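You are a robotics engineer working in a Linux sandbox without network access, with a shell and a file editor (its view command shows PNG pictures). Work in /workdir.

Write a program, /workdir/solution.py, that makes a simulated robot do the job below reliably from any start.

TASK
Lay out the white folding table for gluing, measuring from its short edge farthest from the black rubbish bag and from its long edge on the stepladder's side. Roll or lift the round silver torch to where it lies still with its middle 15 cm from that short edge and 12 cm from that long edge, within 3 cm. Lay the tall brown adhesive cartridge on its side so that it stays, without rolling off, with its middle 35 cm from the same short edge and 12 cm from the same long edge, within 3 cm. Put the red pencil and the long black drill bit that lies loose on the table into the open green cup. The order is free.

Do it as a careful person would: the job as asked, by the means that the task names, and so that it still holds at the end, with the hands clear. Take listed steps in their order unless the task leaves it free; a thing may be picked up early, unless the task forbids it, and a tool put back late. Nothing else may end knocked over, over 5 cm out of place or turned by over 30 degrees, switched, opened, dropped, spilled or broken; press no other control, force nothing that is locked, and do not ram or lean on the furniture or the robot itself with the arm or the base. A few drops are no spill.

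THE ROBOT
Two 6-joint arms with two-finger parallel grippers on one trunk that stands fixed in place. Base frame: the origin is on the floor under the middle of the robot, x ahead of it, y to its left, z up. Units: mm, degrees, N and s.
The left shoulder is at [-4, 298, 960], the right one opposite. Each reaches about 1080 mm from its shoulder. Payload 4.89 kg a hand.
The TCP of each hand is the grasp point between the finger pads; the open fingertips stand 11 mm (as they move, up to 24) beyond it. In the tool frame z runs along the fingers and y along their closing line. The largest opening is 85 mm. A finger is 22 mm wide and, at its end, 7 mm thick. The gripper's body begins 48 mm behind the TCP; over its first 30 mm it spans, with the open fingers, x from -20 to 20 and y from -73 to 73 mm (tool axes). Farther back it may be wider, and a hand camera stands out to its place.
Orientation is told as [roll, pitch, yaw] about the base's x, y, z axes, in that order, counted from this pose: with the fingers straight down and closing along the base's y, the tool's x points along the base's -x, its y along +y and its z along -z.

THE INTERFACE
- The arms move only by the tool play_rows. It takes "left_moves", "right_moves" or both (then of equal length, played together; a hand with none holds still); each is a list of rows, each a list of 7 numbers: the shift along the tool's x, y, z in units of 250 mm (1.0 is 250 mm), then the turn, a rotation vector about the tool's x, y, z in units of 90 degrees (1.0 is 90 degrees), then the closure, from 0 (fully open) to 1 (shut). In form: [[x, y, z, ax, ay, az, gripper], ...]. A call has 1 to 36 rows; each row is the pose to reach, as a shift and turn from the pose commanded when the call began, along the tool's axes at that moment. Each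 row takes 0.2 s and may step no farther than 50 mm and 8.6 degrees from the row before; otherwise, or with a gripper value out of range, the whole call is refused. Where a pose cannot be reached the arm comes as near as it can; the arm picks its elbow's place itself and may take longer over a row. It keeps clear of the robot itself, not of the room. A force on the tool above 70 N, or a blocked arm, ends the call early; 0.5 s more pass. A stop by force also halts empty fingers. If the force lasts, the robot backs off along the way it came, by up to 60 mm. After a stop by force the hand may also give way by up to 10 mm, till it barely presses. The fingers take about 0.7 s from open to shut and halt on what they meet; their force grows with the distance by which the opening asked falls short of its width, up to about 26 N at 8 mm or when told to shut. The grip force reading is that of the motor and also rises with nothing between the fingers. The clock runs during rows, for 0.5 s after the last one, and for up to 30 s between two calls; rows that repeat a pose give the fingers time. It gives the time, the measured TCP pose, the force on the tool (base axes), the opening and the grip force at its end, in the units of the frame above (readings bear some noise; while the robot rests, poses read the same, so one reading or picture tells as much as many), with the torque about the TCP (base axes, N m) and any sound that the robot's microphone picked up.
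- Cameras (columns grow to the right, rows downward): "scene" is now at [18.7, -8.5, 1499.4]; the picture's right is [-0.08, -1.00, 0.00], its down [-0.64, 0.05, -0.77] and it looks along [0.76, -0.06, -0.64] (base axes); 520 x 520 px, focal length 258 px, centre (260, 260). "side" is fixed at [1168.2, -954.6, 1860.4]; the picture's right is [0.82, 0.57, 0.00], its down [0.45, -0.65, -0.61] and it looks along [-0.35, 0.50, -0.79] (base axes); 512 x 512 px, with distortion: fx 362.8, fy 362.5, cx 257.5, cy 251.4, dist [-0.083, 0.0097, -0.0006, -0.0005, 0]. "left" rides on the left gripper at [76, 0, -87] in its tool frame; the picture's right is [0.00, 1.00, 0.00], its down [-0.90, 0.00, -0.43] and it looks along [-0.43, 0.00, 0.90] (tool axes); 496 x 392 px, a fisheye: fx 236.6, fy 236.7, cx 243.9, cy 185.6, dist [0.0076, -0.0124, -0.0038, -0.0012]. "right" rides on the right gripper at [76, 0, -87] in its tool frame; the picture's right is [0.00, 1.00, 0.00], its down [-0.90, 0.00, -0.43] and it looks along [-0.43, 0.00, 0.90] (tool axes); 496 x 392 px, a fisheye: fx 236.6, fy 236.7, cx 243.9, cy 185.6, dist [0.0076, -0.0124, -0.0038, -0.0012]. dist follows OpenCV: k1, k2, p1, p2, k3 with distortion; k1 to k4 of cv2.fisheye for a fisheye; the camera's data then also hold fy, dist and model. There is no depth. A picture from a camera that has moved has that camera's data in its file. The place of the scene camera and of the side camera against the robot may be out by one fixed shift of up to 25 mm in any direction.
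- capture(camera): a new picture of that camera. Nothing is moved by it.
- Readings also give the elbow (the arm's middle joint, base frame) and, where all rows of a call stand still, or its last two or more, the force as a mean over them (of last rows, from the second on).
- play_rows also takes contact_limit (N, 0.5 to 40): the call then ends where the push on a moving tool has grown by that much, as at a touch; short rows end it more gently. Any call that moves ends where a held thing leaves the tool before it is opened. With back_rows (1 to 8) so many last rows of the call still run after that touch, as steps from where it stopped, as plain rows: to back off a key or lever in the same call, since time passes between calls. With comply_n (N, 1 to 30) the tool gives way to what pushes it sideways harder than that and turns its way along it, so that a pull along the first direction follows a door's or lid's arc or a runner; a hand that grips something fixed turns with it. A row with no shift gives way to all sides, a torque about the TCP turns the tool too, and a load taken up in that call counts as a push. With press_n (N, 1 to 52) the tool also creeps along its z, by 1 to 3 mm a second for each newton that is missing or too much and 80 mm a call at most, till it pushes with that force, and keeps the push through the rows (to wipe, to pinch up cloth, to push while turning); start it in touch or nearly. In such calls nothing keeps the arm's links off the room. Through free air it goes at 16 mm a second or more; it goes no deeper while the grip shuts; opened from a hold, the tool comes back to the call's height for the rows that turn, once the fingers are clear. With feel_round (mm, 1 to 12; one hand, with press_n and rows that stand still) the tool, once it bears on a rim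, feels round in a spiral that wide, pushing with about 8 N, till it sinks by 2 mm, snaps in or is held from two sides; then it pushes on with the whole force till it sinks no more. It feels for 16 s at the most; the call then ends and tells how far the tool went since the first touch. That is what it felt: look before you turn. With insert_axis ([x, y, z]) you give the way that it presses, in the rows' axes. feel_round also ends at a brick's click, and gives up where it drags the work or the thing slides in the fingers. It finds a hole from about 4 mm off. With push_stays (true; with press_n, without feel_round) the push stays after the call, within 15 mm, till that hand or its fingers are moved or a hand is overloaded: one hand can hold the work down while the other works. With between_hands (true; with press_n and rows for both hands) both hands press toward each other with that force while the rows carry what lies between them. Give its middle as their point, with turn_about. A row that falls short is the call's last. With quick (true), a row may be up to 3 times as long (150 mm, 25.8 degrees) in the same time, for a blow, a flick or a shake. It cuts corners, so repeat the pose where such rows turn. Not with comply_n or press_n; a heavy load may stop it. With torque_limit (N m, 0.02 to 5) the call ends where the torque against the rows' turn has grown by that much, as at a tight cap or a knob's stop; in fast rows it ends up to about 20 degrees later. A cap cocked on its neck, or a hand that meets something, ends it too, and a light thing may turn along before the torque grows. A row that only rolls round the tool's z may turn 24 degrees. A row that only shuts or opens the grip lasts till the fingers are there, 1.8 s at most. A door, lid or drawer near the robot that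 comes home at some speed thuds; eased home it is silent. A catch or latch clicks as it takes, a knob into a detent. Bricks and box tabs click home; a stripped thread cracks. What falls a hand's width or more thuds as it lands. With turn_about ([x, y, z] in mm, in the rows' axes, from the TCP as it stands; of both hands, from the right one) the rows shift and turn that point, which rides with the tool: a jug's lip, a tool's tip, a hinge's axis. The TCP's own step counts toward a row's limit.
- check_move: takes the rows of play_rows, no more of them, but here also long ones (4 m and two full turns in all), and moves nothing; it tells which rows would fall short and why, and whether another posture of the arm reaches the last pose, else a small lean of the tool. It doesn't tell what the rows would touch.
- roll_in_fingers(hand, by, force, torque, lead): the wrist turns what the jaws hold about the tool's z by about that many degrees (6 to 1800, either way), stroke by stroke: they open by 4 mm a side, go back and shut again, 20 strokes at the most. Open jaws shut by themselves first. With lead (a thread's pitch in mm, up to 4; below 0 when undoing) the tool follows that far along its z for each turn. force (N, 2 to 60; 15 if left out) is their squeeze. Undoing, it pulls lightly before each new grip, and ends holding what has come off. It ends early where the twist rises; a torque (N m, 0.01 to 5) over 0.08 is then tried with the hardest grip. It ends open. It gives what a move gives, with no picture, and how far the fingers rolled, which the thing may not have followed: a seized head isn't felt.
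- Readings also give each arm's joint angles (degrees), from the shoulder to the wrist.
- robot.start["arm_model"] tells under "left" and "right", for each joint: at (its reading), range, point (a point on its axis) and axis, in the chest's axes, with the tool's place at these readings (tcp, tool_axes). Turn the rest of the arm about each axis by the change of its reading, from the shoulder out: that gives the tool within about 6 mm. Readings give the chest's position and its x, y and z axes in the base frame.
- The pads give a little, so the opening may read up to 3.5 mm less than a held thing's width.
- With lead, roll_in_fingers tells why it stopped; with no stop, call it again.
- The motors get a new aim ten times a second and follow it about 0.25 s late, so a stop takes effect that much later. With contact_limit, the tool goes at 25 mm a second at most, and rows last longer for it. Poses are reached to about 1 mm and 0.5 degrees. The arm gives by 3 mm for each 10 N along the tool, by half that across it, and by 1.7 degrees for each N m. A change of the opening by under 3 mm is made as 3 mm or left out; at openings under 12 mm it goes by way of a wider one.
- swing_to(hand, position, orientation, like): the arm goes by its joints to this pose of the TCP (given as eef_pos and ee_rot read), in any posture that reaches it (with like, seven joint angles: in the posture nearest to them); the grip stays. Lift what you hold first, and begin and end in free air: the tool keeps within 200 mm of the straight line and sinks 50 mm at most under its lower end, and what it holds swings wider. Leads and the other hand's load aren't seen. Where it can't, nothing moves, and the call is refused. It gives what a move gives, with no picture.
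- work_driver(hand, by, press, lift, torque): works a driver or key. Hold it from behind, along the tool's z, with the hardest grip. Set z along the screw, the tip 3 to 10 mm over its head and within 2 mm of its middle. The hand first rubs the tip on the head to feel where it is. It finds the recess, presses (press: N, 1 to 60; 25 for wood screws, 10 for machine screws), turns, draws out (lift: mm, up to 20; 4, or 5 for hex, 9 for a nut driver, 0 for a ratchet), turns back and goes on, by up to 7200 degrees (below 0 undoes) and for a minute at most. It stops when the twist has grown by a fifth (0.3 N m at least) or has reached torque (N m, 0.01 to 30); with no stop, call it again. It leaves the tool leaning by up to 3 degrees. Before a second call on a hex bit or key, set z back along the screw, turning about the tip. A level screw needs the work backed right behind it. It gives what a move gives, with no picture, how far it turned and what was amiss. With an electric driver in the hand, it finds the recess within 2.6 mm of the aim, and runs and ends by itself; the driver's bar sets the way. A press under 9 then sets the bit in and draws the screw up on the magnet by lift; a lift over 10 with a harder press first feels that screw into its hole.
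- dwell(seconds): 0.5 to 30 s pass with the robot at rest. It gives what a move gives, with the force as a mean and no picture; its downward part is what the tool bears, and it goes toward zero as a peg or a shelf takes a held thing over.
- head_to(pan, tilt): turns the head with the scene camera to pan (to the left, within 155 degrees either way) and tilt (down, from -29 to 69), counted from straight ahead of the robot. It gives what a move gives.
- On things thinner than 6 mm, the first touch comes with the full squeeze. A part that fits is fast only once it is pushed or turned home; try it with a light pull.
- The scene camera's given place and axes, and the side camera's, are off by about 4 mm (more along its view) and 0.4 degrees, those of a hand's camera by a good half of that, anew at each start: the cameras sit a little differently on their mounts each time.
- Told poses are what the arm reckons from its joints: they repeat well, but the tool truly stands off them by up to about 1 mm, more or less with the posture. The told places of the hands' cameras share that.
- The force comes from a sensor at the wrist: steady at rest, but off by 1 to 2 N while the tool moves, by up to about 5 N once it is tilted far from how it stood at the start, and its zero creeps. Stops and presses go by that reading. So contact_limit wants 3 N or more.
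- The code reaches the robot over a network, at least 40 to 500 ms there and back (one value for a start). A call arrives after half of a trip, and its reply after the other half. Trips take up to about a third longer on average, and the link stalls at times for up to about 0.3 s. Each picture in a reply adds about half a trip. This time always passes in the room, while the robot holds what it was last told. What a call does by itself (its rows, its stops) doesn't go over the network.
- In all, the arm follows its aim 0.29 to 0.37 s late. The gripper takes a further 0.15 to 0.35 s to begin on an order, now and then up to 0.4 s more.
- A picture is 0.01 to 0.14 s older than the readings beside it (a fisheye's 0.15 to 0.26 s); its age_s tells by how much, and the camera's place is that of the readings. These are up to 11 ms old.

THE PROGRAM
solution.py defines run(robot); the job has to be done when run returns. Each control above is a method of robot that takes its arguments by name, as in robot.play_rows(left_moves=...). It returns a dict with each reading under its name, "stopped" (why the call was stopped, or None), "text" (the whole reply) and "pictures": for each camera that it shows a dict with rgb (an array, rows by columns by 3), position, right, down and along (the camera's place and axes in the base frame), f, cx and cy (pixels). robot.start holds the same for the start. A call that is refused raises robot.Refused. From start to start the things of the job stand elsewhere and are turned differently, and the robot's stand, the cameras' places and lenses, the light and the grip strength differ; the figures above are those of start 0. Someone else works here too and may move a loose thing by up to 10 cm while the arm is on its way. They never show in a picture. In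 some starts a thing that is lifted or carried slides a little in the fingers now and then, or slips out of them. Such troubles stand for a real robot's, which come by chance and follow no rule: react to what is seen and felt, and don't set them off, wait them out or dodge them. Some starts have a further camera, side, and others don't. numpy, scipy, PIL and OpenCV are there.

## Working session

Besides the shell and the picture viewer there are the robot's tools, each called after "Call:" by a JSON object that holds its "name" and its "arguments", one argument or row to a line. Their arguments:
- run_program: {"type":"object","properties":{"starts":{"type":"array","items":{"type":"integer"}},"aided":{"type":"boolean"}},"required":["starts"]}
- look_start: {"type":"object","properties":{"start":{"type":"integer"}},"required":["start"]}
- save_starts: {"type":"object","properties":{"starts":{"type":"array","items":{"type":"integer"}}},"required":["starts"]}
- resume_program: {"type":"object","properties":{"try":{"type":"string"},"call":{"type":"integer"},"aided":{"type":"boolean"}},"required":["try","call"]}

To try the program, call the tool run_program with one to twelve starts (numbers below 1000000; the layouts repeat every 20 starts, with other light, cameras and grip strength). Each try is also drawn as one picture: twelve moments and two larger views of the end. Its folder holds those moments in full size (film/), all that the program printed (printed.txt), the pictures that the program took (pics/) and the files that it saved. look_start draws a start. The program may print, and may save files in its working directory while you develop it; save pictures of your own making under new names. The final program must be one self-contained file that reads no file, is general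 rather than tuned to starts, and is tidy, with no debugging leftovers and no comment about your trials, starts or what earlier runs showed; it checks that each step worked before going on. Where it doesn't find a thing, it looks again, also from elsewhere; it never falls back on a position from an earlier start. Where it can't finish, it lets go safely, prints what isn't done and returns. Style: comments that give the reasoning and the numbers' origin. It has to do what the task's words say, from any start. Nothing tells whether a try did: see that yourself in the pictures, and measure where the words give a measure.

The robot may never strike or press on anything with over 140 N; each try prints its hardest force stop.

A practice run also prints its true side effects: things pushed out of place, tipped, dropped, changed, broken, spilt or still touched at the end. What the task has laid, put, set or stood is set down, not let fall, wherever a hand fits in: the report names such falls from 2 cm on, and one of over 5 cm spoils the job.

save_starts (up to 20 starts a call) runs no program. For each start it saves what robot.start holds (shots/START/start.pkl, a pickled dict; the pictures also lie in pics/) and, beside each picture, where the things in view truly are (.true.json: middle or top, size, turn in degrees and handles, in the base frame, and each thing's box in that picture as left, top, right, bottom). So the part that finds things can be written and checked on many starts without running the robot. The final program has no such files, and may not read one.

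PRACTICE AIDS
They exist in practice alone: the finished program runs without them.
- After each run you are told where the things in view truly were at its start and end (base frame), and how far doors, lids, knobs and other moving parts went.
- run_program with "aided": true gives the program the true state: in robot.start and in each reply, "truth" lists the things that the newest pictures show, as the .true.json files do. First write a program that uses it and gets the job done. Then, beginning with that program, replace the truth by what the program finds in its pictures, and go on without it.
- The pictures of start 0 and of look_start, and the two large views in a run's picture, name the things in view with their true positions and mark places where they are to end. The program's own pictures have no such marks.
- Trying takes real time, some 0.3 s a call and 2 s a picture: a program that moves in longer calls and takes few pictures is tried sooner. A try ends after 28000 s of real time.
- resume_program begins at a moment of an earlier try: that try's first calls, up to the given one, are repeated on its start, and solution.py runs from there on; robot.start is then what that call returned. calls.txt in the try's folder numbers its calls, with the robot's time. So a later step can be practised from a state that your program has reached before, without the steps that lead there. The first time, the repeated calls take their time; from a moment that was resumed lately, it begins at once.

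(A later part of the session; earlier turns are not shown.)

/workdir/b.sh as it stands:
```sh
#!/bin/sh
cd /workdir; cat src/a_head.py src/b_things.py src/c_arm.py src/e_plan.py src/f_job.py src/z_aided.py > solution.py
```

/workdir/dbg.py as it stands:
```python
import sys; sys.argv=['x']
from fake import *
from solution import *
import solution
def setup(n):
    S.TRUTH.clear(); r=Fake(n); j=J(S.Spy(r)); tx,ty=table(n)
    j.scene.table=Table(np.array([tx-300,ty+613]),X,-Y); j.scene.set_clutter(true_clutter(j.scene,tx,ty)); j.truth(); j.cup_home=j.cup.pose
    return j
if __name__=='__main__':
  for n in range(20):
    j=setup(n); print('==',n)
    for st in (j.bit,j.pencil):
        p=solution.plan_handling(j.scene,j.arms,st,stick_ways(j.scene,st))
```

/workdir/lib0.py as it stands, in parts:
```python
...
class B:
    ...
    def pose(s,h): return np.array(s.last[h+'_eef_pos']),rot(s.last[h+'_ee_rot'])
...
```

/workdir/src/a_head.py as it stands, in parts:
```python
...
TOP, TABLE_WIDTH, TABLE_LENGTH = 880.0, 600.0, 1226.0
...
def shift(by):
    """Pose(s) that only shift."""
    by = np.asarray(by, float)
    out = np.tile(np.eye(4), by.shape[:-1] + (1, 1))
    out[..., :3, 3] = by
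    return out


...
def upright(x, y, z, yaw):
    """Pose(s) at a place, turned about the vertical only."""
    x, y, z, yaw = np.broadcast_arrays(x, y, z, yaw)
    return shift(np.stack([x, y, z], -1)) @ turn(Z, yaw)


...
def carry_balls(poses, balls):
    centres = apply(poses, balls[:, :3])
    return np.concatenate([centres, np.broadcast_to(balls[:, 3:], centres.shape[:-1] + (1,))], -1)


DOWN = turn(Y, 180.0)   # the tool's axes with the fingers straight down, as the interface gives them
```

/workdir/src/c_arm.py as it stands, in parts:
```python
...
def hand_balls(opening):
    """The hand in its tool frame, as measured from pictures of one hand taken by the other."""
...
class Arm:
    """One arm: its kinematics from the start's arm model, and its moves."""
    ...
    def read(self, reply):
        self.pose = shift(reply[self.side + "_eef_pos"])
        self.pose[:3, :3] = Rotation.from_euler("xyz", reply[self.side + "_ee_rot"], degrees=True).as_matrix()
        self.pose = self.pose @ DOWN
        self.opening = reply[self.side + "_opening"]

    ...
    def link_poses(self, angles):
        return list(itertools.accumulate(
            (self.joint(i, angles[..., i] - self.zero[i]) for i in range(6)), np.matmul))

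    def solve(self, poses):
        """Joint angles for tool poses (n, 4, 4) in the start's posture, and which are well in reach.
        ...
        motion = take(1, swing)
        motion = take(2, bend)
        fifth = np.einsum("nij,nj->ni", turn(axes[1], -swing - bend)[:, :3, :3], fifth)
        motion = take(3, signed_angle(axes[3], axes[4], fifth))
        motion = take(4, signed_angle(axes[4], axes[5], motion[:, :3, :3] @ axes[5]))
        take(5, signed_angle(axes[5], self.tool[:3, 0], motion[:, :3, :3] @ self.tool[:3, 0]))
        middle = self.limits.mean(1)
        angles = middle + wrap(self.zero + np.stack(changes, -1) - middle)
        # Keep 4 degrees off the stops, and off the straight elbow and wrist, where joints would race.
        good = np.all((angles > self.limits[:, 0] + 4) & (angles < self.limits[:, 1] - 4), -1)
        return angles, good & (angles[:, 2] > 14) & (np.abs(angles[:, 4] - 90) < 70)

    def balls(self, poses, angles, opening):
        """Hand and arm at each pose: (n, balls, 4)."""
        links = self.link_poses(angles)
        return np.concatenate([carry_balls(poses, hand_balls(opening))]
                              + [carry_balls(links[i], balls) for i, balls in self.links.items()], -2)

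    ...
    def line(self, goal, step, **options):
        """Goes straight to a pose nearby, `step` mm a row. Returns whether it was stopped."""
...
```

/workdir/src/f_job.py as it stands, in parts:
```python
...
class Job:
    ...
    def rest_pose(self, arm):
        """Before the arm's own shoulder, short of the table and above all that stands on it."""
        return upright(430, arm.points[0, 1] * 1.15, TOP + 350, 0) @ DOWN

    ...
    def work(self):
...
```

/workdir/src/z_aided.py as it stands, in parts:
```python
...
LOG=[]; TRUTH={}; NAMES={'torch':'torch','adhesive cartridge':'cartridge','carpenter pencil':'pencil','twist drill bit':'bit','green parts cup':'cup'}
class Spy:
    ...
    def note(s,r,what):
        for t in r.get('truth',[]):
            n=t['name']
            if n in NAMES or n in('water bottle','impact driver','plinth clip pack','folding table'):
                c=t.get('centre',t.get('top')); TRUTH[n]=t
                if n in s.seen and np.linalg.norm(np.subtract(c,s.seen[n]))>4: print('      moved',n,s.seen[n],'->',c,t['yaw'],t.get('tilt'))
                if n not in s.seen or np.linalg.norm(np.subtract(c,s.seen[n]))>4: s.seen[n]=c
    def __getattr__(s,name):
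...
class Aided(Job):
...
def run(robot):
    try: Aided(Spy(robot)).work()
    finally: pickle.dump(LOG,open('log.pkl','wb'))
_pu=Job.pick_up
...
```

Call:
{"name": "run_program", "arguments": {
  "starts": [0,1,2,3],
  "aided": true
}}

```text
start 0: the program ran to its end; ended at 284 s after 110 calls; force stops 0; side effects: none; picture: runs/005_start0/film.png
truly, at the start (base frame, mm): torch middle [766.0, 287.0, 902.0], turned 0.0 degrees; folding table top [894.0, -200.0, 880.0], turned -90.0 degrees; adhesive cartridge middle [895.0, -105.0, 1022.0], turned -74.0 degrees; carpenter pencil middle [654.0, -168.0, 883.0], turned 4.0 degrees; green parts cup middle [742.0, -33.0, 935.0], turned -156.0 degrees; twist drill bit middle [625.0, -410.0, 884.0], turned -86.0 degrees; cedar shim middle [710.0, -235.0, 884.0], turned 6.0 degrees; cedar shim middle [715.0, -275.0, 884.0], turned 9.0 degrees; lid middle [880.0, -215.0, 1120.0], turned -115.0 degrees; impact driver middle [730.0, -550.0, 1018.0], turned 10.0 degrees; impact driver trigger middle [763.0, -544.0, 1025.0], slid to -0.0 (shut 0.0, open 8.0); plinth clip pack middle [755.0, -390.0, 896.0], turned 22.0 degrees; impact driver chuck middle [809.0, -536.0, 1071.0], turned to 0.0 degrees (shut 0.0, open 360.0)
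truly, at the end (base frame, mm): torch middle [714.0, 263.0, 902.0], turned -1.0 degrees; folding table top [894.0, -200.0, 880.0], turned -90.0 degrees; adhesive cartridge middle [703.0, 55.0, 904.0], turned 69.0 degrees; carpenter pencil middle [729.0, -84.0, 942.0], turned 114.0 degrees; green parts cup middle [742.0, -73.0, 935.0], turned -156.0 degrees; twist drill bit middle [742.0, -74.0, 900.0], turned -111.0 degrees; impact driver middle [730.0, -550.0, 1018.0], turned 10.0 degrees; impact driver chuck middle [809.0, -536.0, 1071.0], turned to 0.0 degrees (shut 0.0, open 360.0); impact driver battery middle [735.0, -549.0, 908.0], turned 10.0 degrees
truly, parts that move: impact driver trigger slides from 0 (shut) to 8 (open) mm: -0 at the start, -0 to -0 on the way, -0 at the end; impact driver chuck turns from 0 (shut) to 360 (open) degrees: 0 at the start, 0 to 0 on the way, 0 at the end; impact driver direction switch slides from 0 (shut) to 7 (open) mm: 0 at the start, 0 to 0 on the way, 0 at the end; open hinge carton front flap turns from 0 (shut) to 120 (open) degrees: 62 at the start, 61.8 to 62 on the way, 61.8 at the end; open hinge carton right flap turns from 0 (shut) to 120 (open) degrees: 92 at the start, 92 to 92 on the way, 92 at the end; impact driver battery release catch turns from 0 (shut) to 14 (open) degrees: -0 at the start, -0 to -0 on the way, -0 at the end; organizer right latch turns from 0 (shut) to 60 (open) degrees: 0 at the start, 0 to 0 on the way, 0 at the end; organizer left latch turns from 0 (shut) to 60 (open) degrees: 0 at the start, 0 to 0 on the way, 0 at the end
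2.0] -> [742.0, -74.0, 936.0] -156.0 1
      moved twist drill bit [744.0, -75.0, 907.0] -> [743.0, -74.0, 901.0] -111.0 1
   #93 227.7 left 3r [720.9, -26.3, 994.3] [3.4, 0.0, -156.0] F [-0.1, -0.4, 0.1] o 14.7  
   #94 229.7 left 5r [721.7, -25.8, 1064.4] [4.0, -0.1, -156.0] F [1.0, -0.5, -0.3] o 14.7  
   #95 235.5 left 24r [788.9, -73.1, 1090.0] [-0.2, -12.0, -0.1] F [0.5, 0.4, -0.6] o 85.3  
   #96 capture left pic 29
  plan cartridge left cost 80 grip [-31.  -0.   8.] [-0.42  0.   -0.91] cam 0.42 toolz [-0.   -0.91 -0.42] put [108. 358.  24.] [ 0.94 -0.34  0.  ] toolz [-0.4   0.14 -0.91] 3.6s
   #97 245.9 left 19r [895.3, -5.4, 1034.4] [0.3, -64.7, -90.0] F [0.4, -1.6, 0.1] o 67.2  
   #98 capture left pic 30
   #99 247.8 left 2r [894.4, -25.4, 1025.2] [0.0, -65.2, -89.8] F [0.6, -1.8, -0.1] o 67.2  
   #100 252.1 left 6r [894.9, -97.1, 990.8] [0.0, -65.1, -90.4] F [0.4, -1.1, 0.1] o 67.2 5 
      moved folding table [894.0, -200.0, 880.0] -> [894.0, -200.0, 440.0] -91.0 0
   #101 254.8 left 3r [895.1, -96.9, 990.6] [0.0, -65.2, -90.4] F [0.6, -1.8, 0.0] o 46.4  
      moved folding table [894.0, -200.0, 440.0] -> [894.0, -200.0, 880.0] -90.0 None
      moved folding table [894.0, -200.0, 880.0] -> [894.0, -200.0, 440.0] -91.0 0
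  HANDLE cartridge
   #102 265.1 left 33r [671.6, 65.3, 953.2] [0.2, 24.9, -19.9] F [1.0, 0.0, -3.1] o 46.4  
      moved folding table [894.0, -200.0, 440.0] -> [894.0, -200.0, 880.0] -90.0 None
      moved adhesive cartridge [895.0, -105.0, 1022.0] -> [702.0, 54.0, 944.0] 70.0 90
   #103 267.5 left 3r [672.7, 65.7, 919.3] [0.0, 25.4, -19.9] F [0.3, 0.7, -2.7] o 46.4 5 
      moved adhesive cartridge [702.0, 54.0, 944.0] -> [703.0, 54.0, 910.0] 72.0 91
   #104 269.6 left 6r [672.9, 65.9, 912.2] [0.2, 24.9, -19.9] F [0.1, -0.3, -1.4] o 46.4 3 ['stopped in row 6 (left hand): the force on the tool changed by as much as was asked; the commanded pose now li']
      moved adhesive cartridge [703.0, 54.0, 910.0] -> [703.0, 55.0, 903.0] 70.0 90
   #105 271.8 left 3r [673.0, 65.9, 912.0] [0.2, 24.9, -19.9] F [-0.4, -0.1, 1.2] o 59.2  
   #106 273.9 left 5r [672.2, 66.2, 981.5] [0.0, 25.2, -19.9] F [0.5, 0.4, 0.8] o 59.2  
   #107 276.5 left 8r [750.3, 55.5, 1091.4] [-0.1, -12.0, -0.2] F [0.6, 0.5, -0.7] o 85.3  
   #108 capture left pic 31
   #109 281.9 left 19r [428.7, 481.3, 1228.2] [-0.2, -0.1, 0.4] F [0.9, 0.1, -0.4] o 85.3  
   #110 283.7 right 4r [430.0, -484.0, 1229.7] [0.1, 0.2, -0.1] F [0.5, -0.6, 1.1] o 84.8  
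not done: []

start 1: the program ran to its end; ended at 276 s after 100 calls; force stops 0; side effects: none; picture: runs/005_start1/film.png
truly, at the start (base frame, mm): torch middle [743.0, 338.0, 902.0], turned 0.0 degrees; folding table top [894.0, -200.0, 880.0], turned -90.0 degrees; adhesive cartridge middle [877.0, -115.0, 1022.0], turned -135.0 degrees; carpenter pencil middle [628.0, -19.0, 883.0], turned -105.0 degrees; green parts cup middle [729.0, -50.0, 935.0], turned 92.0 degrees; twist drill bit middle [618.0, -449.0, 884.0], turned 97.0 degrees
truly, at the end (base frame, mm): torch middle [714.0, 263.0, 902.0], turned -1.0 degrees; folding table top [894.0, -200.0, 880.0], turned -90.0 degrees; adhesive cartridge middle [708.0, 56.0, 904.0], turned 74.0 degrees; carpenter pencil middle [754.0, -27.0, 950.0], turned -176.0 degrees; green parts cup middle [730.0, -50.0, 935.0], turned 92.0 degrees; twist drill bit middle [730.0, -50.0, 900.0], turned 47.0 degrees; impact driver middle [730.0, -550.0, 1018.0], turned 10.0 degrees; impact driver trigger middle [763.0, -544.0, 1025.0], slid to -0.0 (shut 0.0, open 8.0); impact driver chuck middle [809.0, -536.0, 1071.0], turned to 0.0 degrees (shut 0.0, open 360.0); impact driver battery middle [735.0, -549.0, 908.0], turned 10.0 degrees
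truly, parts that move: impact driver direction switch slides from 0 (shut) to 7 (open) mm: 0 at the start, 0 to 0 on the way, 0 at the end; impact driver trigger slides from 0 (shut) to 8 (open) mm: -0 at the start, -0 to -0 on the way, -0 at the end; impact driver chuck turns from 0 (shut) to 360 (open) degrees: 0 at the start, 0 to 0 on the way, 0 at the end; open hinge carton front flap turns from 0 (shut) to 120 (open) degrees: 62 at the start, 61.8 to 62 on the way, 61.8 at the end; open hinge carton right flap turns from 0 (shut) to 120 (open) degrees: 92 at the start, 92 to 92 on the way, 92 at the end; impact driver battery release catch turns from 0 (shut) to 14 (open) degrees: -0 at the start, -0 to -0 on the way, -0 at the end; organizer right latch turns from 0 (shut) to 60 (open) degrees: 0 at the start, 0 to 0 on the way, 0 at the end; organizer left latch turns from 0 (shut) to 60 (open) degrees: 0 at the start, 0 to 0 on the way, 0 at the end
grip [25. -0.  7.] [-0.57  0.   -0.82] cam -0.57 toolz [-0.   -0.82 -0.57] put [112. 362.  24.] [-0.94  0.34  0.  ] toolz [ 0.54 -0.2  -0.82] 2.1s
  plan cartridge right cost 114 grip [25. -0.  7.] [-0.57  0.   -0.82] cam -0.57 toolz [ 0.53 -0.63 -0.57] put [112. 358.  24.] [-0.97  0.26  0.  ] toolz [ 0.55 -0.15 -0.82] 3.7s
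   #85 226.0 left 21r [429.0, 481.9, 1228.5] [-0.3, -0.1, 0.1] F [0.1, 0.3, 0.1] o 85.2  
   #86 231.7 right 23r [819.6, -46.6, 1103.5] [0.4, 55.1, 130.5] F [1.2, -0.4, -1.7] o 66.8  
   #87 capture right pic 28
   #88 233.8 right 2r [830.3, -58.8, 1093.6] [-0.3, 54.7, 129.8] F [1.4, 0.6, -1.9] o 66.8  
   #89 238.2 right 6r [872.7, -109.7, 1047.5] [0.3, 55.1, 130.3] F [1.5, 0.1, -1.6] o 66.8 5 
      moved folding table [894.0, -200.0, 880.0] -> [894.0, -200.0, 440.0] -91.0 0
   #90 240.9 right 3r [872.8, -109.6, 1047.5] [0.4, 55.1, 130.4] F [1.8, 0.2, -1.7] o 47.6  
      moved folding table [894.0, -200.0, 440.0] -> [894.0, -200.0, 880.0] -90.0 None
      moved folding table [894.0, -200.0, 880.0] -> [894.0, -200.0, 440.0] -91.0 0
  HANDLE cartridge
   #91 253.1 right 36r [687.8, 64.1, 974.5] [-4.3, -35.2, -8.9] F [1.6, 1.2, -4.9] o 47.6  
      moved folding table [894.0, -200.0, 440.0] -> [894.0, -200.0, 880.0] -90.0 None
      moved adhesive cartridge [877.0, -115.0, 1022.0] -> [714.0, 58.0, 969.0] 79.0 86
   #92 255.1 right 4r [681.5, 62.1, 950.8] [-0.2, -35.3, -15.0] F [1.0, -0.3, -5.6] o 47.6  
      moved adhesive cartridge [714.0, 58.0, 969.0] -> [707.0, 54.0, 945.0] 75.0 86
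   #93 257.4 right 3r [682.4, 61.2, 918.9] [-0.2, -35.3, -15.0] F [1.4, -0.2, -3.3] o 47.6 5 
      moved adhesive cartridge [707.0, 54.0, 945.0] -> [708.0, 54.0, 913.0] 75.0 86
   #94 260.1 right 7r [681.4, 61.4, 908.9] [0.2, -35.6, -15.2] F [1.9, -0.1, -2.3] o 47.6 3 ['stopped in row 7 (right hand): the force on the tool changed by as much as was asked; the commanded pose now l']
      moved adhesive cartridge [708.0, 54.0, 913.0] -> [707.0, 54.0, 904.0] 75.0 90
   #95 262.2 right 3r [681.5, 61.4, 909.0] [-0.1, -34.7, -15.0] F [1.4, 0.6, -1.7] o 58.9  
   #96 264.2 right 5r [681.6, 61.6, 980.2] [0.6, -35.0, -15.4] F [1.2, 0.6, -2.1] o 58.9  
   #97 268.5 right 13r [755.9, 56.3, 1091.3] [-0.4, -12.0, 0.1] F [0.3, 0.3, -0.3] o 85.2  
   #98 capture right pic 29
   #99 271.0 left 4r [430.2, 483.1, 1229.7] [-0.2, 0.0, 0.1] F [-0.1, 0.8, -0.1] o 85.2  
   #100 276.3 right 21r [431.1, -483.6, 1228.5] [0.3, -0.2, 0.4] F [-1.3, 0.4, -0.6] o 85.2  
not done: []

start 2: the program ran to its end; ended at 477 s after 158 calls; force stops 0; side effects: none; picture: runs/005_start2/film.png
truly, at the start (base frame, mm): torch middle [698.0, 420.0, 902.0], turned 0.0 degrees; adhesive cartridge middle [817.0, -9.0, 1022.0], turned 176.0 degrees; carpenter pencil middle [688.0, -64.0, 883.0], turned -20.0 degrees; green parts cup middle [596.0, 53.0, 935.0], turned 5.0 degrees; twist drill bit middle [573.0, -425.0, 884.0], turned 61.0 degrees; cam fitting middle [610.0, 70.0, 890.0], turned 2.0 degrees; cam fitting middle [612.0, 39.0, 890.0], turned 7.0 degrees; cedar shim middle [660.0, -135.0, 884.0], turned 6.0 degrees; cedar shim middle [665.0, -175.0, 884.0], turned 9.0 degrees; lid middle [830.0, -115.0, 1120.0], turned -115.0 degrees; impact driver middle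 [680.0, -450.0, 1018.0], turned 10.0 degrees; impact driver direction switch middle [691.0, -452.0, 1039.0], slid to 0.0 (shut 0.0, open 7.0); plinth clip pack middle [705.0, -290.0, 896.0], turned 22.0 degrees; impact driver trigger middle [713.0, -444.0, 1025.0], slid to -0.0 (shut 0.0, open 8.0); water bottle middle [830.0, -115.0, 1001.0], turned -115.0 degrees; impact driver chuck middle [759.0, -436.0, 1071.0], turned to 0.0 degrees (shut 0.0, open 360.0)
truly, at the end (base frame, mm): torch middle [664.0, 364.0, 902.0], turned -1.0 degrees; adhesive cartridge middle [817.0, -9.0, 1022.0], turned 176.0 degrees; carpenter pencil middle [688.0, -64.0, 883.0], turned -20.0 degrees; green parts cup middle [596.0, 52.0, 935.0], turned 5.0 degrees; twist drill bit middle [596.0, 52.0, 900.0], turned 140.0 degrees; impact driver middle [680.0, -450.0, 1018.0], turned 10.0 degrees; impact driver chuck middle [759.0, -436.0, 1071.0], turned to 0.0 degrees (shut 0.0, open 360.0); impact driver battery middle [685.0, -449.0, 908.0], turned 10.0 degrees
truly, parts that move: impact driver direction switch slides from 0 (shut) to 7 (open) mm: 0 at the start, 0 to 0 on the way, 0 at the end; impact driver trigger slides from 0 (shut) to 8 (open) mm: -0 at the start, -0 to -0 on the way, -0 at the end; impact driver chuck turns from 0 (shut) to 360 (open) degrees: 0 at the start, 0 to 0 on the way, 0 at the end; impact driver battery release catch turns from 0 (shut) to 14 (open) degrees: -0 at the start, -0 to -0 on the way, -0 at the end; organizer right latch turns from 0 (shut) to 60 (open) degrees: 0 at the start, 0 to 0 on the way, 0 at the end; open hinge carton front flap turns from 0 (shut) to 120 (open) degrees: 62 at the start, 62 to 62 on the way, 62 at the end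; organizer left latch turns from 0 (shut) to 60 (open) degrees: 0 at the start, 0 to 0 on the way, 0 at the end; open hinge carton right flap turns from 0 (shut) to 120 (open) degrees: 92 at the start, 92 to 92 on the way, 92 at the end
1.0 0
   #148 440.9 right 4r [747.3, 58.2, 1148.9] [-4.1, -63.8, -46.2] F [-1.9, 1.0, -0.8] o 67.1  
      moved folding table [844.0, -100.0, 440.0] -> [844.0, -100.0, 880.0] -90.0 None
   #149 445.9 right 21r [427.4, -481.0, 1230.4] [0.0, -0.2, -0.2] F [-0.1, 0.5, 0.5] o 85.1  
   #150 capture scene pic 40
putting the pencil into the cup
  plan pencil right cost 73 grip [-28.  -0.  22.] [-0.  0. -1.] cam -0.0 toolz [-0.  0. -1.] put [ 54. 458.  89.] [-0.28 -0.34 -0.9 ] toolz [ 0.58  0.69 -0.44] 2.8s
the pencil can wait
laying the cartridge
  plan cartridge right cost 78 grip [24.  0.  8.] [-0.42  0.   -0.91] cam 0.42 toolz [ 0.58 -0.69 -0.42] put [108. 358.  24.] [-0.77  0.64  0.  ] toolz [ 0.32 -0.27 -0.91] 3.5s
  plan cartridge left cost 36 grip [-31.  -0.   8.] [-0.42  0.   -0.91] cam 0.42 toolz [-0.16 -0.89 -0.42] put [108. 358.  24.] [ 0.77 -0.64  0.  ] toolz [-0.32  0.27 -0.91] 1.6s
  plan cartridge right cost 78 grip [24.  0.  8.] [-0.42  0.   -0.91] cam 0.42 toolz [ 0.58 -0.69 -0.42] put [108. 358.  24.] [-0.77  0.64  0.  ] toolz [ 0.32 -0.27 -0.91] 3.3s
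   #151 464.3 right 21r [749.2, 58.6, 1088.4] [-3.6, -64.0, -47.0] F [-1.7, 0.8, -0.1] o 67.1  ["right hand out of reach, approached as far as the arm can: row 20 (row 20: the arm would meet the robot's body"]
      moved folding table [844.0, -100.0, 880.0] -> [844.0, -100.0, 440.0] -91.0 0
the right hand did not get to where it was sent
   #152 465.9 left 4r [429.8, 483.3, 1289.5] [-0.1, -0.4, 0.4] F [0.1, 1.5, -0.4] o 84.7  
      moved folding table [844.0, -100.0, 440.0] -> [844.0, -100.0, 880.0] -90.0 None
      moved folding table [844.0, -100.0, 880.0] -> [844.0, -100.0, 440.0] -91.0 0
   #153 467.6 left 5r [430.2, 483.2, 1230.4] [-0.1, 0.2, -0.1] F [0.2, 1.4, 0.5] o 84.7  
      moved folding table [844.0, -100.0, 440.0] -> [844.0, -100.0, 880.0] -90.0 None
      moved folding table [844.0, -100.0, 880.0] -> [844.0, -100.0, 440.0] -91.0 0
   #154 469.1 right 4r [749.2, 58.3, 1148.2] [-3.7, -64.0, -46.8] F [-1.3, 0.9, -0.4] o 67.1  
      moved folding table [844.0, -100.0, 440.0] -> [844.0, -100.0, 880.0] -90.0 None
   #155 474.1 right 21r [428.1, -481.8, 1230.2] [-0.2, -0.3, -0.2] F [0.4, 0.6, 1.0] o 85.1  
   #156 capture scene pic 41
   #157 475.7 left 4r [429.9, 482.8, 1230.4] [-0.1, 0.2, -0.1] F [-0.5, 1.2, -0.1] o 84.7  
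   #158 477.2 right 4r [430.2, -483.1, 1229.2] [-0.1, 0.1, -0.2] F [-0.1, 0.4, 0.2] o 85.1  
not done: ['putting the pencil into the cup', 'laying the cartridge']

start 3: the program ran to its end; ended at 352 s after 138 calls; force stops 0; side effects: none; picture: runs/005_start3/film.png
truly, at the start (base frame, mm): torch middle [668.0, 228.0, 902.0], turned 0.0 degrees; adhesive cartridge middle [850.0, -101.0, 1022.0], turned -164.0 degrees; carpenter pencil middle [688.0, -164.0, 883.0], turned -20.0 degrees; green parts cup middle [685.0, 1.0, 935.0], turned 180.0 degrees; twist drill bit middle [566.0, -447.0, 884.0], turned 101.0 degrees; lid middle [830.0, -215.0, 1120.0], turned -115.0 degrees; impact driver middle [680.0, -550.0, 1018.0], turned 10.0 degrees; impact driver direction switch middle [691.0, -552.0, 1039.0], slid to 0.0 (shut 0.0, open 7.0); impact driver chuck middle [759.0, -536.0, 1071.0], turned to 0.0 degrees (shut 0.0, open 360.0); impact driver trigger middle [713.0, -544.0, 1025.0], slid to -0.0 (shut 0.0, open 8.0); cedar shim middle [665.0, -275.0, 884.0], turned 9.0 degrees; cedar shim middle [660.0, -235.0, 884.0], turned 6.0 degrees; plinth clip pack middle [705.0, -390.0, 896.0], turned 22.0 degrees; organizer left latch middle [807.0, -340.0, 957.0], turned to 0.0 degrees (shut 0.0, open 60.0); water bottle middle [830.0, -215.0, 1001.0], turned -115.0 degrees; organizer right latch middle [802.0, -470.0, 957.0], turned to 0.0 degrees (shut 0.0, open 60.0)
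truly, at the end (base frame, mm): torch middle [664.0, 263.0, 902.0], turned -1.0 degrees; folding table top [844.0, -200.0, 880.0], turned -90.0 degrees; adhesive cartridge middle [659.0, 52.0, 904.0], turned -100.0 degrees; carpenter pencil middle [659.0, -23.0, 942.0], turned -100.0 degrees; green parts cup middle [676.0, -30.0, 935.0], turned 170.0 degrees; twist drill bit middle [677.0, -30.0, 899.0], turned 124.0 degrees; impact driver middle [680.0, -550.0, 1018.0], turned 10.0 degrees; impact driver direction switch middle [691.0, -552.0, 1039.0], slid to 0.0 (shut 0.0, open 7.0); impact driver chuck middle [759.0, -536.0, 1071.0], turned to 0.0 degrees (shut 0.0, open 360.0); impact driver battery middle [685.0, -549.0, 908.0], turned 10.0 degrees; plinth clip pack middle [705.0, -390.0, 896.0], turned 22.0 degrees
truly, parts that move: impact driver direction switch slides from 0 (shut) to 7 (open) mm: 0 at the start, 0 to 0 on the way, 0 at the end; impact driver chuck turns from 0 (shut) to 360 (open) degrees: 0 at the start, 0 to 0 on the way, 0 at the end; impact driver trigger slides from 0 (shut) to 8 (open) mm: -0 at the start, -0 to -0 on the way, -0 at the end; organizer left latch turns from 0 (shut) to 60 (open) degrees: 0 at the start, 0 to 0 on the way, 0 at the end; organizer right latch turns from 0 (shut) to 60 (open) degrees: 0 at the start, 0 to 0 on the way, 0 at the end; impact driver battery release catch turns from 0 (shut) to 14 (open) degrees: -0 at the start, -0 to -0 on the way, -0 at the end; open hinge carton front flap turns from 0 (shut) to 120 (open) degrees: 62 at the start, 61.8 to 62 on the way, 61.8 at the end; open hinge carton right flap turns from 0 (shut) to 120 (open) degrees: 92 at the start, 92 to 92 on the way, 92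 at the end
 #126 capture right pic 36
      moved folding table [844.0, -200.0, 440.0] -> [844.0, -200.0, 880.0] -90.0 None
   #127 322.4 right 2r [745.2, -118.5, 1066.5] [-3.7, 0.2, -90.1] F [0.3, -0.4, -0.4] o 23.1  
   #128 326.3 right 5r [745.1, -118.9, 994.5] [-4.3, -0.2, -90.1] F [0.7, -0.1, 0.1] o 23.1 5 
      moved folding table [844.0, -200.0, 880.0] -> [844.0, -200.0, 440.0] -91.0 0
   #129 328.5 right 3r [745.2, -118.9, 994.5] [-4.2, -0.2, -89.6] F [0.6, -0.7, 0.1] o 2.9  
      moved folding table [844.0, -200.0, 440.0] -> [844.0, -200.0, 880.0] -90.0 None
      moved folding table [844.0, -200.0, 880.0] -> [844.0, -200.0, 440.0] -91.0 0
  HANDLE cup
   #130 332.8 right 8r [728.1, -40.1, 1000.3] [-3.7, 0.3, -100.4] F [-0.2, -1.0, -1.6] o 2.9  
      moved folding table [844.0, -200.0, 440.0] -> [844.0, -200.0, 880.0] -90.0 None
      moved carpenter pencil [676.0, -114.0, 943.0] -> [660.0, -22.0, 949.0] -102.0 51
      moved green parts cup [694.0, -118.0, 936.0] -> [677.0, -30.0, 942.0] 170.0 1
      moved twist drill bit [695.0, -118.0, 901.0] -> [677.0, -29.0, 906.0] 124.0 14
   #131 334.0 right 1r [727.4, -39.8, 1001.5] [-4.1, -0.2, -99.9] F [0.6, -1.0, -1.6] o 2.9 5 
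   #132 336.1 right 6r [727.9, -40.0, 994.3] [-4.1, -0.2, -99.9] F [0.2, -0.5, 0.2] o 2.9 3 ['stopped in row 6 (right hand): the force on the tool changed by as much as was asked; the commanded pose now l']
      moved carpenter pencil [660.0, -22.0, 949.0] -> [659.0, -23.0, 943.0] -102.0 50
      moved green parts cup [677.0, -30.0, 942.0] -> [676.0, -30.0, 936.0] 170.0 1
      moved twist drill bit [677.0, -29.0, 906.0] -> [676.0, -30.0, 900.0] 124.0 15
   #133 338.1 right 3r [727.9, -40.0, 994.3] [-4.1, -0.2, -99.9] F [0.2, -0.5, -0.2] o 14.8  
   #134 340.1 right 5r [726.8, -40.0, 1063.9] [-3.5, 0.4, -99.9] F [0.4, -1.0, -0.5] o 14.8  
   #135 344.5 right 17r [723.5, -29.9, 1091.0] [-0.4, -11.8, 0.0] F [-0.3, -0.5, 0.8] o 85.3  
   #136 capture right pic 37
      moved folding table [844.0, -200.0, 880.0] -> [844.0, -200.0, 440.0] -91.0 0
   #137 346.9 left 4r [430.1, 482.4, 1229.5] [-0.3, 0.1, 0.0] F [-0.6, 0.5, 0.4] o 85.3  
      moved folding table [844.0, -200.0, 440.0] -> [844.0, -200.0, 880.0] -90.0 None
      moved folding table [844.0, -200.0, 880.0] -> [844.0, -200.0, 440.0] -91.0 0
   #138 351.6 right 19r [428.9, -483.0, 1228.5] [0.2, -0.1, 0.0] F [0.2, -0.6, -0.5] o 85.3  
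      moved folding table [844.0, -200.0, 440.0] -> [844.0, -200.0, 880.0] -90.0 None
not done: []
```

```bash
cd /workdir; grep -n "out of reach" runs/005_start2/printed.txt | head -2 | cut -c1-400; grep -h "moved" runs/005_start*/printed.txt | grep -v "folding table" | wc -l; cat > t.py <<'E'
from dbg import *
j=setup(2); L,R=j.arms
p=shift([749.2,58.6,1088.4]); p[:3,:3]=Rotation.from_euler('xyz',[-3.6,-64,-47],degrees=True).as_matrix(); p=p@DOWN
q=j.rest_pose(L)
a,_=R.solve(p[None]); b,_=L.solve(q[None]); print(a.round(),b.round())
A=R.balls(p[None],a,67)[0]; B=L.balls(q[None],b,85)[0]
D=np.linalg.norm(A[:,None,:3]-B[None,:,:3],axis=-1)-A[:,None,3]-B[None,:,3]
i,k=np.unravel_index(D.argmin(),D.shape); print(D.min(),A[i].round(),B[k].round())
print(R.points.round(), L.points.round())
E
python t.py; cat runs/005_start2/calls.txt | sed -n 150,152p | cut -c1-300
```

```text
101:   #77 144.5 right 13r [750.6, 66.9, 1088.5] [-2.8, -63.2, -46.8] F [-1.6, 0.0, 0.1] o 66.9  ["right hand out of reach, approached as far as the arm can: row 12 (row 12: the arm would meet the robot's body"]
104:   #79 145.7 right 2r [760.8, 56.2, 1081.9] [-0.3, -64.5, -49.7] F [-1.6, 0.3, -0.1] o 66.9  ["right hand out of reach, approached as far as the arm can: row 2 (row 2: the arm would meet the robot's body; "]
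68
[[ 40.  55.  35.  87. 154.  92.]] [[-31. -17.  92.  74.  90. -31.]]
195.08175231762894 [ 598.  246. 1206.   40.] [ 436.  416. 1269.    8.]
[[  60. -420.  960.]
 [  15. -290.  960.]
 [  36. -421. 1384.]
 [ 398. -296. 1463.]
 [ 357. -176. 1463.]
 [ 452. -143. 1363.]] [[  60.  420.  960.]
 [  17.  289.  960.]
 [  30.  423. 1384.]
 [ 396.  301. 1456.]
 [ 356.  181. 1456.]
 [ 450.  149. 1356.]]
150 445.9 s capture
151 464.3 s play_rows
152 465.9 s play_rows
```

View /workdir/runs/005_start2/film.png

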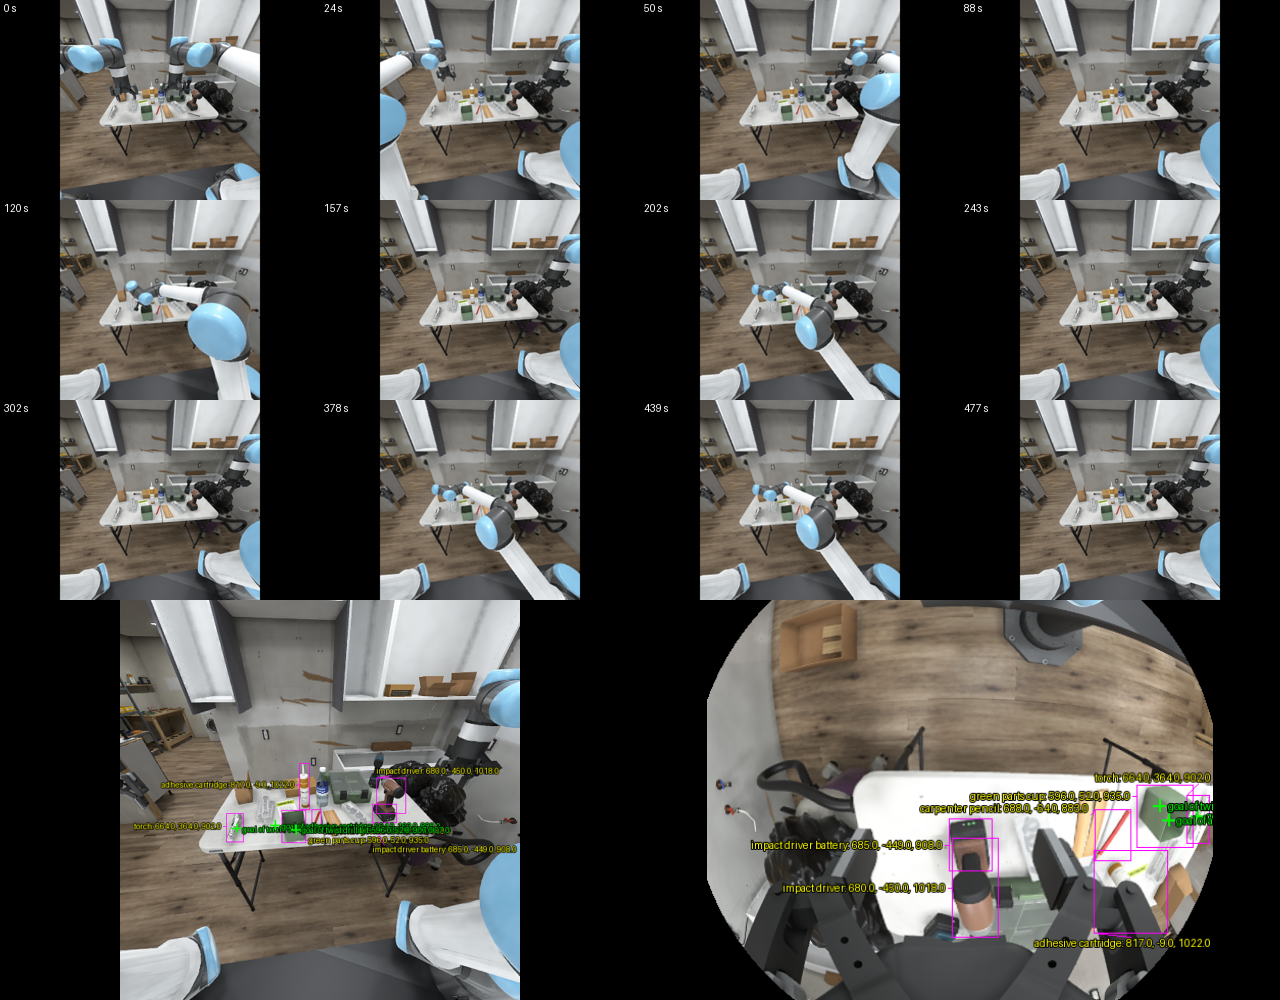

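```bash
cd /workdir; cat src/a_head.py src/b_things.py src/c_arm.py > solution.py; cat >> solution.py <<'E'
import pickle
def run(robot):
    arms=[Arm(robot,'left'),Arm(robot,'right')]; rng=np.random.default_rng(0); out=[]
    for a in arms:
        a.line(upright(430,a.points[0,1]*1.15,TOP+350,0)@DOWN,35)
    for a in arms:
        q0=a.solve(a.pose[None])[0][0]; sg=1 if a.side=='right' else -1
        for k in range(220):
            while True:
                q=np.array([sg*rng.uniform(-35,55),rng.uniform(-10,65),rng.uniform(15,140),rng.uniform(20,200),rng.uniform(15,165),q0[5]+rng.uniform(-170,170)])
                P=a.link_poses(q[None])[-1][0]@a.tool
                if 500<P[0,3]<950 and 890<P[2,3]<1250 and P[2,2]<-0.2 and abs(P[1,3])<600: break
            Q=q0+np.linspace(0,1,37)[1:,None]*(q-q0); P=a.link_poses(Q)[-1]@a.tool
            st=np.linalg.inv(a.pose)@P; rv=Rotation.from_matrix(st[:,:3,:3]).as_rotvec(degrees=True)
            rows=np.c_[st[:,:3,3]/250,rv/90,np.full(36,0.2)]
            try: t=robot.check_move(**{a.side+'_moves':rows.tolist()})['text']
            except robot.Refused as e: t='REFUSED '+str(e)
            out.append((a.side,Q,t))
    pickle.dump(out,open('log.pkl','wb'))
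E
```

```text
(no output)
```

Call:
{"name": "run_program", "arguments": {
  "starts": [2],
  "aided": true
}}

```text
start 2: the program ran to its end; ended at 31 s after 442 calls; force stops 0; side effects: none; picture: runs/006_start2/film.png
truly, at the start (base frame, mm): torch middle [698.0, 420.0, 902.0], turned 0.0 degrees; adhesive cartridge middle [817.0, -9.0, 1022.0], turned 176.0 degrees; carpenter pencil middle [688.0, -64.0, 883.0], turned -20.0 degrees; green parts cup middle [596.0, 53.0, 935.0], turned 5.0 degrees; twist drill bit middle [573.0, -425.0, 884.0], turned 61.0 degrees; cam fitting middle [610.0, 70.0, 890.0], turned 2.0 degrees; cam fitting middle [612.0, 39.0, 890.0], turned 7.0 degrees; cedar shim middle [660.0, -135.0, 884.0], turned 6.0 degrees; cedar shim middle [665.0, -175.0, 884.0], turned 9.0 degrees; lid middle [830.0, -115.0, 1120.0], turned -115.0 degrees; impact driver middle [680.0, -450.0, 1018.0], turned 10.0 degrees; impact driver direction switch middle [691.0, -452.0, 1039.0], slid to 0.0 (shut 0.0, open 7.0); plinth clip pack middle [705.0, -290.0, 896.0], turned 22.0 degrees; impact driver trigger middle [713.0, -444.0, 1025.0], slid to -0.0 (shut 0.0, open 8.0); water bottle middle [830.0, -115.0, 1001.0], turned -115.0 degrees; impact driver chuck middle [759.0, -436.0, 1071.0], turned to 0.0 degrees (shut 0.0, open 360.0)
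truly, at the end (base frame, mm): torch middle [698.0, 420.0, 902.0], turned 0.0 degrees; adhesive cartridge middle [817.0, -9.0, 1022.0], turned 176.0 degrees; carpenter pencil middle [688.0, -64.0, 883.0], turned -20.0 degrees; green parts cup middle [596.0, 53.0, 935.0], turned 5.0 degrees; twist drill bit middle [573.0, -425.0, 884.0], turned 61.0 degrees; impact driver middle [680.0, -450.0, 1018.0], turned 10.0 degrees; impact driver direction switch middle [691.0, -452.0, 1039.0], slid to 0.0 (shut 0.0, open 7.0); impact driver trigger middle [713.0, -444.0, 1025.0], slid to -0.0 (shut 0.0, open 8.0); impact driver chuck middle [759.0, -436.0, 1071.0], turned to 0.0 degrees (shut 0.0, open 360.0); impact driver battery middle [685.0, -449.0, 908.0], turned 10.0 degrees
truly, parts that move: impact driver direction switch slides from 0 (shut) to 7 (open) mm: 0 at the start, 0 to 0 on the way, 0 at the end; impact driver trigger slides from 0 (shut) to 8 (open) mm: -0 at the start, -0 to -0 on the way, -0 at the end; impact driver chuck turns from 0 (shut) to 360 (open) degrees: 0 at the start, 0 to 0 on the way, 0 at the end
```

```bash
cd /workdir; ./b.sh; cat > t.py <<'E'
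from dbg import *
import re,collections
j=setup(2); A={a.side:a for a in j.arms}
L=pickle.load(open('runs/006_start2/log.pkl','rb'))
print(collections.Counter(re.sub(r'[-\d.]+','N',t)[:170] for _,_,t in L).most_common(8))
def selfd(a,Q):
    l=a.link_poses(Q); P=l[-1]@a.tool
    H=carry_balls(P,hand_balls(68)); F=carry_balls(l[2],a.links[2])
    D=np.linalg.norm(H[:,:,None,:3]-F[:,None,:,:3],axis=-1)-H[:,:,None,3]-F[:,None,:,3]
    return D.min((1,2)),D.min(2).argmin(1)
ok=[]
for side,Q,t in L:
    d,k=selfd(A[side],Q)
    if 'body' in t:
        r=int(re.search(r'row[s]? (\d+)',t).group(1))-1; print(side,r,Q[r].round(),d[r].round(),hand_balls(68)[k[r]].round())
    elif 'short' not in t or 'no row' in t.lower(): ok.append(d.min())
print(np.sort(ok).round()[:30],len(ok))
E
python t.py | head -70
```

```text
[('every row is in reach', 371), ('left hand would fall short: row N (row N: joint N at its end (N is at the shoulder); short by N mm and N degrees; another posture of the arm reaches the last pose)', 9), ('right hand would fall short: row N (row N: joint N at its end (N is at the shoulder); short by N mm and N degrees; another posture of the arm reaches the last pose)', 9), ('left hand would fall short: row N, N (row N: joint N at its end (N is at the shoulder); short by N mm and N degrees; another posture of the arm reaches the last pose)', 5), ('right hand would fall short: row N, N, N, N, N (row N: joint N at its end (N is at the shoulder); short by N mm and N degrees; another posture of the arm reaches the last', 5), ("right hand would fall short: row N (row N: the arm would meet the robot's body; short by N mm and N degrees; no clear posture reaches the last pose from here; it does wit", 4), ('left hand would fall short: row N, N, N, N (row N: joint N at its end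 (N is at the shoulder); short by N mm and N degrees; another posture of the arm reaches the last pos', 3), ('left hand would fall short: row N, N, N, N, N (row N: joint N at its end (N is at the shoulder); short by N mm and N degrees; another posture of the arm reaches the last ', 3)]
left 30 [ 17.  42.  63. 135. 153.  28.] 21.0 [  6.  62. -82.   8.]
left 28 [ 20.  -3. 114. 130. 148.  39.] 20.0 [  6.  62. -82.   8.]
left 31 [  -3.   25.  107.  102.  149. -137.] 18.0 [ -6. -62. -82.   8.]
left 29 [  18.   40.   53.  125.  146. -138.] 22.0 [ -6. -62. -82.   8.]
left 29 [  20.   24.  111.  140.  147. -108.] 21.0 [  6. -62. -82.   8.]
left 28 [  5.  11.  90. 107. 148.  78.] 22.0 [ -6.  62. -82.   8.]
left 32 [ -6.  -4. 121. 169. 148.  59.] 19.0 [ -6.  62. -82.   8.]
left 35 [ 32.  23.  76.  77. 163.  24.] -0.0 [ 80.   9. -94.  19.]
left 35 [ 12.  16.  99.  68. 151.  44.] 15.0 [  6.  62. -82.   8.]
left 27 [  4.  21.  89. 120. 146.  56.] 21.0 [ -6.  62. -82.   8.]
right 28 [  15.   34.   83.  138.  148. -126.] 19.0 [ -6.  62. -82.   8.]
right 28 [  -6.   19.   90.  112.  149. -134.] 17.0 [ -6.  62. -82.   8.]
right 35 [ -9.  23.  98. 106. 150.  32.] 21.0 [  6. -62. -82.   8.]
right 31 [-11.   2.  92.  62. 156.  88.] 12.0 [ -6. -62. -82.   8.]
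right 35 [  20.   60.   39.  155.  147. -124.] 20.0 [ -6.  62. -82.   8.]
right 33 [  33.   20.  113.  166.  144. -167.] 33.0 [   0.    0. -143.   40.]
right 29 [ 15.   6. 116. 140. 147.  60.] 20.0 [ -6. -62. -82.   8.]
right 29 [  8.  37.  99. 168. 152.  37.] 17.0 [  6. -62. -82.   8.]
right 35 [ 29.   1.  91.  87. 150.  56.] 16.0 [  6. -62. -82.   8.]
right 35 [ 33.  24.  82.  49. 157.  30.] 13.0 [ 80.  -9. -94.  19.]
right 30 [ 25.  20.  91. 107. 151. -95.] 20.0 [  6.  62. -82.   8.]
right 31 [ 11.  30.  69. 104. 149.  72.] 19.0 [ -6. -62. -82.   8.]
[-34. -26. -22. -18. -16. -11. -11.  -9.  -9.  -8.  -7.  -2.  -2.  -1.
   1.   3.   3.   3.   7.   7.   8.  12.  13.  14.  20.  20.  20.  21.
  21.  22.] 371
```

```bash
cd /workdir; python - <<'E'
s=open('src/c_arm.py').read()
s=s.replace('''        # Keep 4 degrees off the stops, and off the straight elbow and wrist, where joints would race.
''','''        # Keep 4 degrees off the stops, and off the straight elbow and wrist, where joints would race.
        # From 144 degrees on, the fifth joint folds the hand against the forearm.
''').replace("(np.abs(angles[:, 4] - 90) < 70)","(angles[:, 4] > 22) & (angles[:, 4] < 140)")
open('src/c_arm.py','w').write(s)
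s=open('src/z_aided.py').read()
s=s.replace("if n in s.seen and np.linalg","if n!='folding table' and n in s.seen and np.linalg").replace("c=t.get('centre',t.get('top')); TRUTH[n]=t","c=t.get('centre',t.get('top'))\n                if n=='folding table' and 'top' not in t: continue\n                TRUTH[n]=t")
s=s.replace("""    try: Aided(Spy(robot)).work()
    finally: pickle.dump(LOG,open('log.pkl','wb'))""","""    import sys
    so=sys.stdout; sys.stdout=open('log.txt','w')
    try: Aided(Spy(robot)).work()
    finally:
        sys.stdout.close(); sys.stdout=so; pickle.dump(LOG,open('log.pkl','wb')); print(open('log.txt').read().strip().split('\\n')[-1][:150])""")
open('src/z_aided.py','w').write(s)
E
./b.sh; cat > t.py <<'E'
from dbg import *
import re
j=setup(2); A={a.side:a for a in j.arms}
L=pickle.load(open('runs/006_start2/log.pkl','rb')); print(A['left'].limits)
for side,Q,t in L:
    if 'would fall' in t:
        a=A[side]; r=int(re.search(r'row[s]? (\d+)',t).group(1))-1
        if a.solve(a.link_poses(Q[r:r+1])[-1]@a.tool)[1][0]: print(side,Q[r].round(),t[:150])
E
python t.py
```

```text
[[-170.  170.]
 [ -95.  112.]
 [   2.  164.]
 [ -66.  273.]
 [-170.  170.]
 [-175.  175.]]
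left [  25.   40.   77.  165.   43. -137.] left hand would fall short: row 35, 36 (row 35: joint 3 at its end (1 is at the shoulder); short by 15.0 mm and 189.0 degrees; another posture of the 
left [  17.   33.   49.   80.   54. -168.] left hand would fall short: row 36 (row 36: joint 3 at its end (1 is at the shoulder); short by 9.0 mm and 153.0 degrees; another posture of the arm r
left [  31.   54.   52.  109.   31. -149.] left hand would fall short: row 35, 36 (row 35: joint 3 at its end (1 is at the shoulder); short by 16.0 mm and 183.0 degrees; another posture of the 
left [  22.   37.   55.   89.  114. -161.] left hand would fall short: row 29, 30, 31, 32, 33 (row 29: joint 6 at its end (1 is at the shoulder); short by 3.0 mm and 21.0 degrees; another postu
left [  10.   43.   39.   29.  136. -146.] left hand would fall short: row 36 (row 36: joint 6 at its end (1 is at the shoulder); short by 2.0 mm and 30.0 degrees; another posture of the arm re
left [  16.   16.  100.  147.   37. -150.] left hand would fall short: row 33, 34, 35, 36 (row 33: joint 6 at its end (1 is at the shoulder); short by 2.0 mm and 21.0 degrees; another posture o
left [  17.   43.   46.  118.   67. -162.] left hand would fall short: row 33 (row 33: joint 3 at its end (1 is at the shoulder); short by 19.0 mm and 237.0 degrees; another posture of the arm 
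left [  23.    3.   90.  124.   98. -164.] left hand would fall short: row 34, 35, 36 (row 34: joint 6 at its end (1 is at the shoulder); short by 3.0 mm and 19.0 degrees; another posture of th
right [  16.   39.   27.   52.   92. -166.] right hand would fall short: row 32, 33, 34, 35, 36 (row 32: joint 6 at its end (1 is at the shoulder); short by 3.0 mm and 19.0 degrees; no clear pos
right [  43.   47.   70.  179.  128. -164.] right hand would fall short: row 36 (row 36: joint 3 at its end (1 is at the shoulder); short by 23.0 mm and 272.0 degrees; another posture of the arm
right [  18.   39.   54.   85.  130. -160.] right hand would fall short: row 28, 29, 30, 31, 32 (row 28: joint 6 at its end (1 is at the shoulder); short by 2.0 mm and 20.0 degrees; another post
right [  18.   14.   71.   92.   80. -168.] right hand would fall short: row 32, 33, 34, 35 (row 32: joint 6 at its end (1 is at the shoulder); short by 2.0 mm and 16.0 degrees; another posture 
right [  39.   56.   33.  133.   90. -145.] right hand would fall short: row 36 (row 36: joint 3 at its end (1 is at the shoulder); short by 31.0 mm and 305.0 degrees; another posture of the arm
right [  24.   20.   76.  105.   71. -157.] right hand would fall short: row 32, 33, 34, 35, 36 (row 32: joint 6 at its end (1 is at the shoulder); short by 3.0 mm and 26.0 degrees; another post
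right [  15.   31.   43.   89.   87. -168.] right hand would fall short: row 31, 32, 33, 34 (row 31: joint 3 at its end (1 is at the shoulder); short by 13.0 mm and 189.0 degrees; another postur
right [  -5.   58.   61.  156.   26. -167.] right hand would fall short: row 33, 34, 35, 36 (row 33: joint 3 at its end (1 is at the shoulder); short by 11.0 mm and 189.0 degrees; no clear postu
right [  32.   20.   85.  146.   69. -143.] right hand would fall short: row 36 (row 36: joint 6 at its end (1 is at the shoulder); short by 4.0 mm and 35.0 degrees; another posture of the arm r
right [  18.   38.   62.  146.   43. -142.] right hand would fall short: row 28 (row 28: joint 3 at its end (1 is at the shoulder); short by 20.0 mm and 225.0 degrees; another posture of the arm
right [  32.   55.   35.  153.  106. -159.] right hand would fall short: row 34 (row 34: joint 3 at its end (1 is at the shoulder); short by 29.0 mm and 322.0 degrees; another posture of the arm
right [  22.   57.   61.  153.   62. -152.] right hand would fall short: row 36 (row 36: joint 3 at its end (1 is at the shoulder); short by 18.0 mm and 206.0 degrees; another posture of the arm
right [  23.   26.   86.  128.  123. -163.] right hand would fall short: row 32, 33, 34, 35, 36 (row 32: joint 6 at its end (1 is at the shoulder); short by 3.0 mm and 18.0 degrees; another post
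right [  27.   25.   81.   73.  136. -140.] right hand would fall short: row 26, 27, 28, 29, 30, 31, 32, 33, 34, 35 (row 26: joint 6 at its end (1 is at the shoulder); short by 3.0 mm and 33.0 d
right [  18.   58.   34.  137.   58. -152.] right hand would fall short: row 34 (row 34: joint 3 at its end (1 is at the shoulder); short by 23.0 mm and 271.0 degrees; another posture of the arm
```

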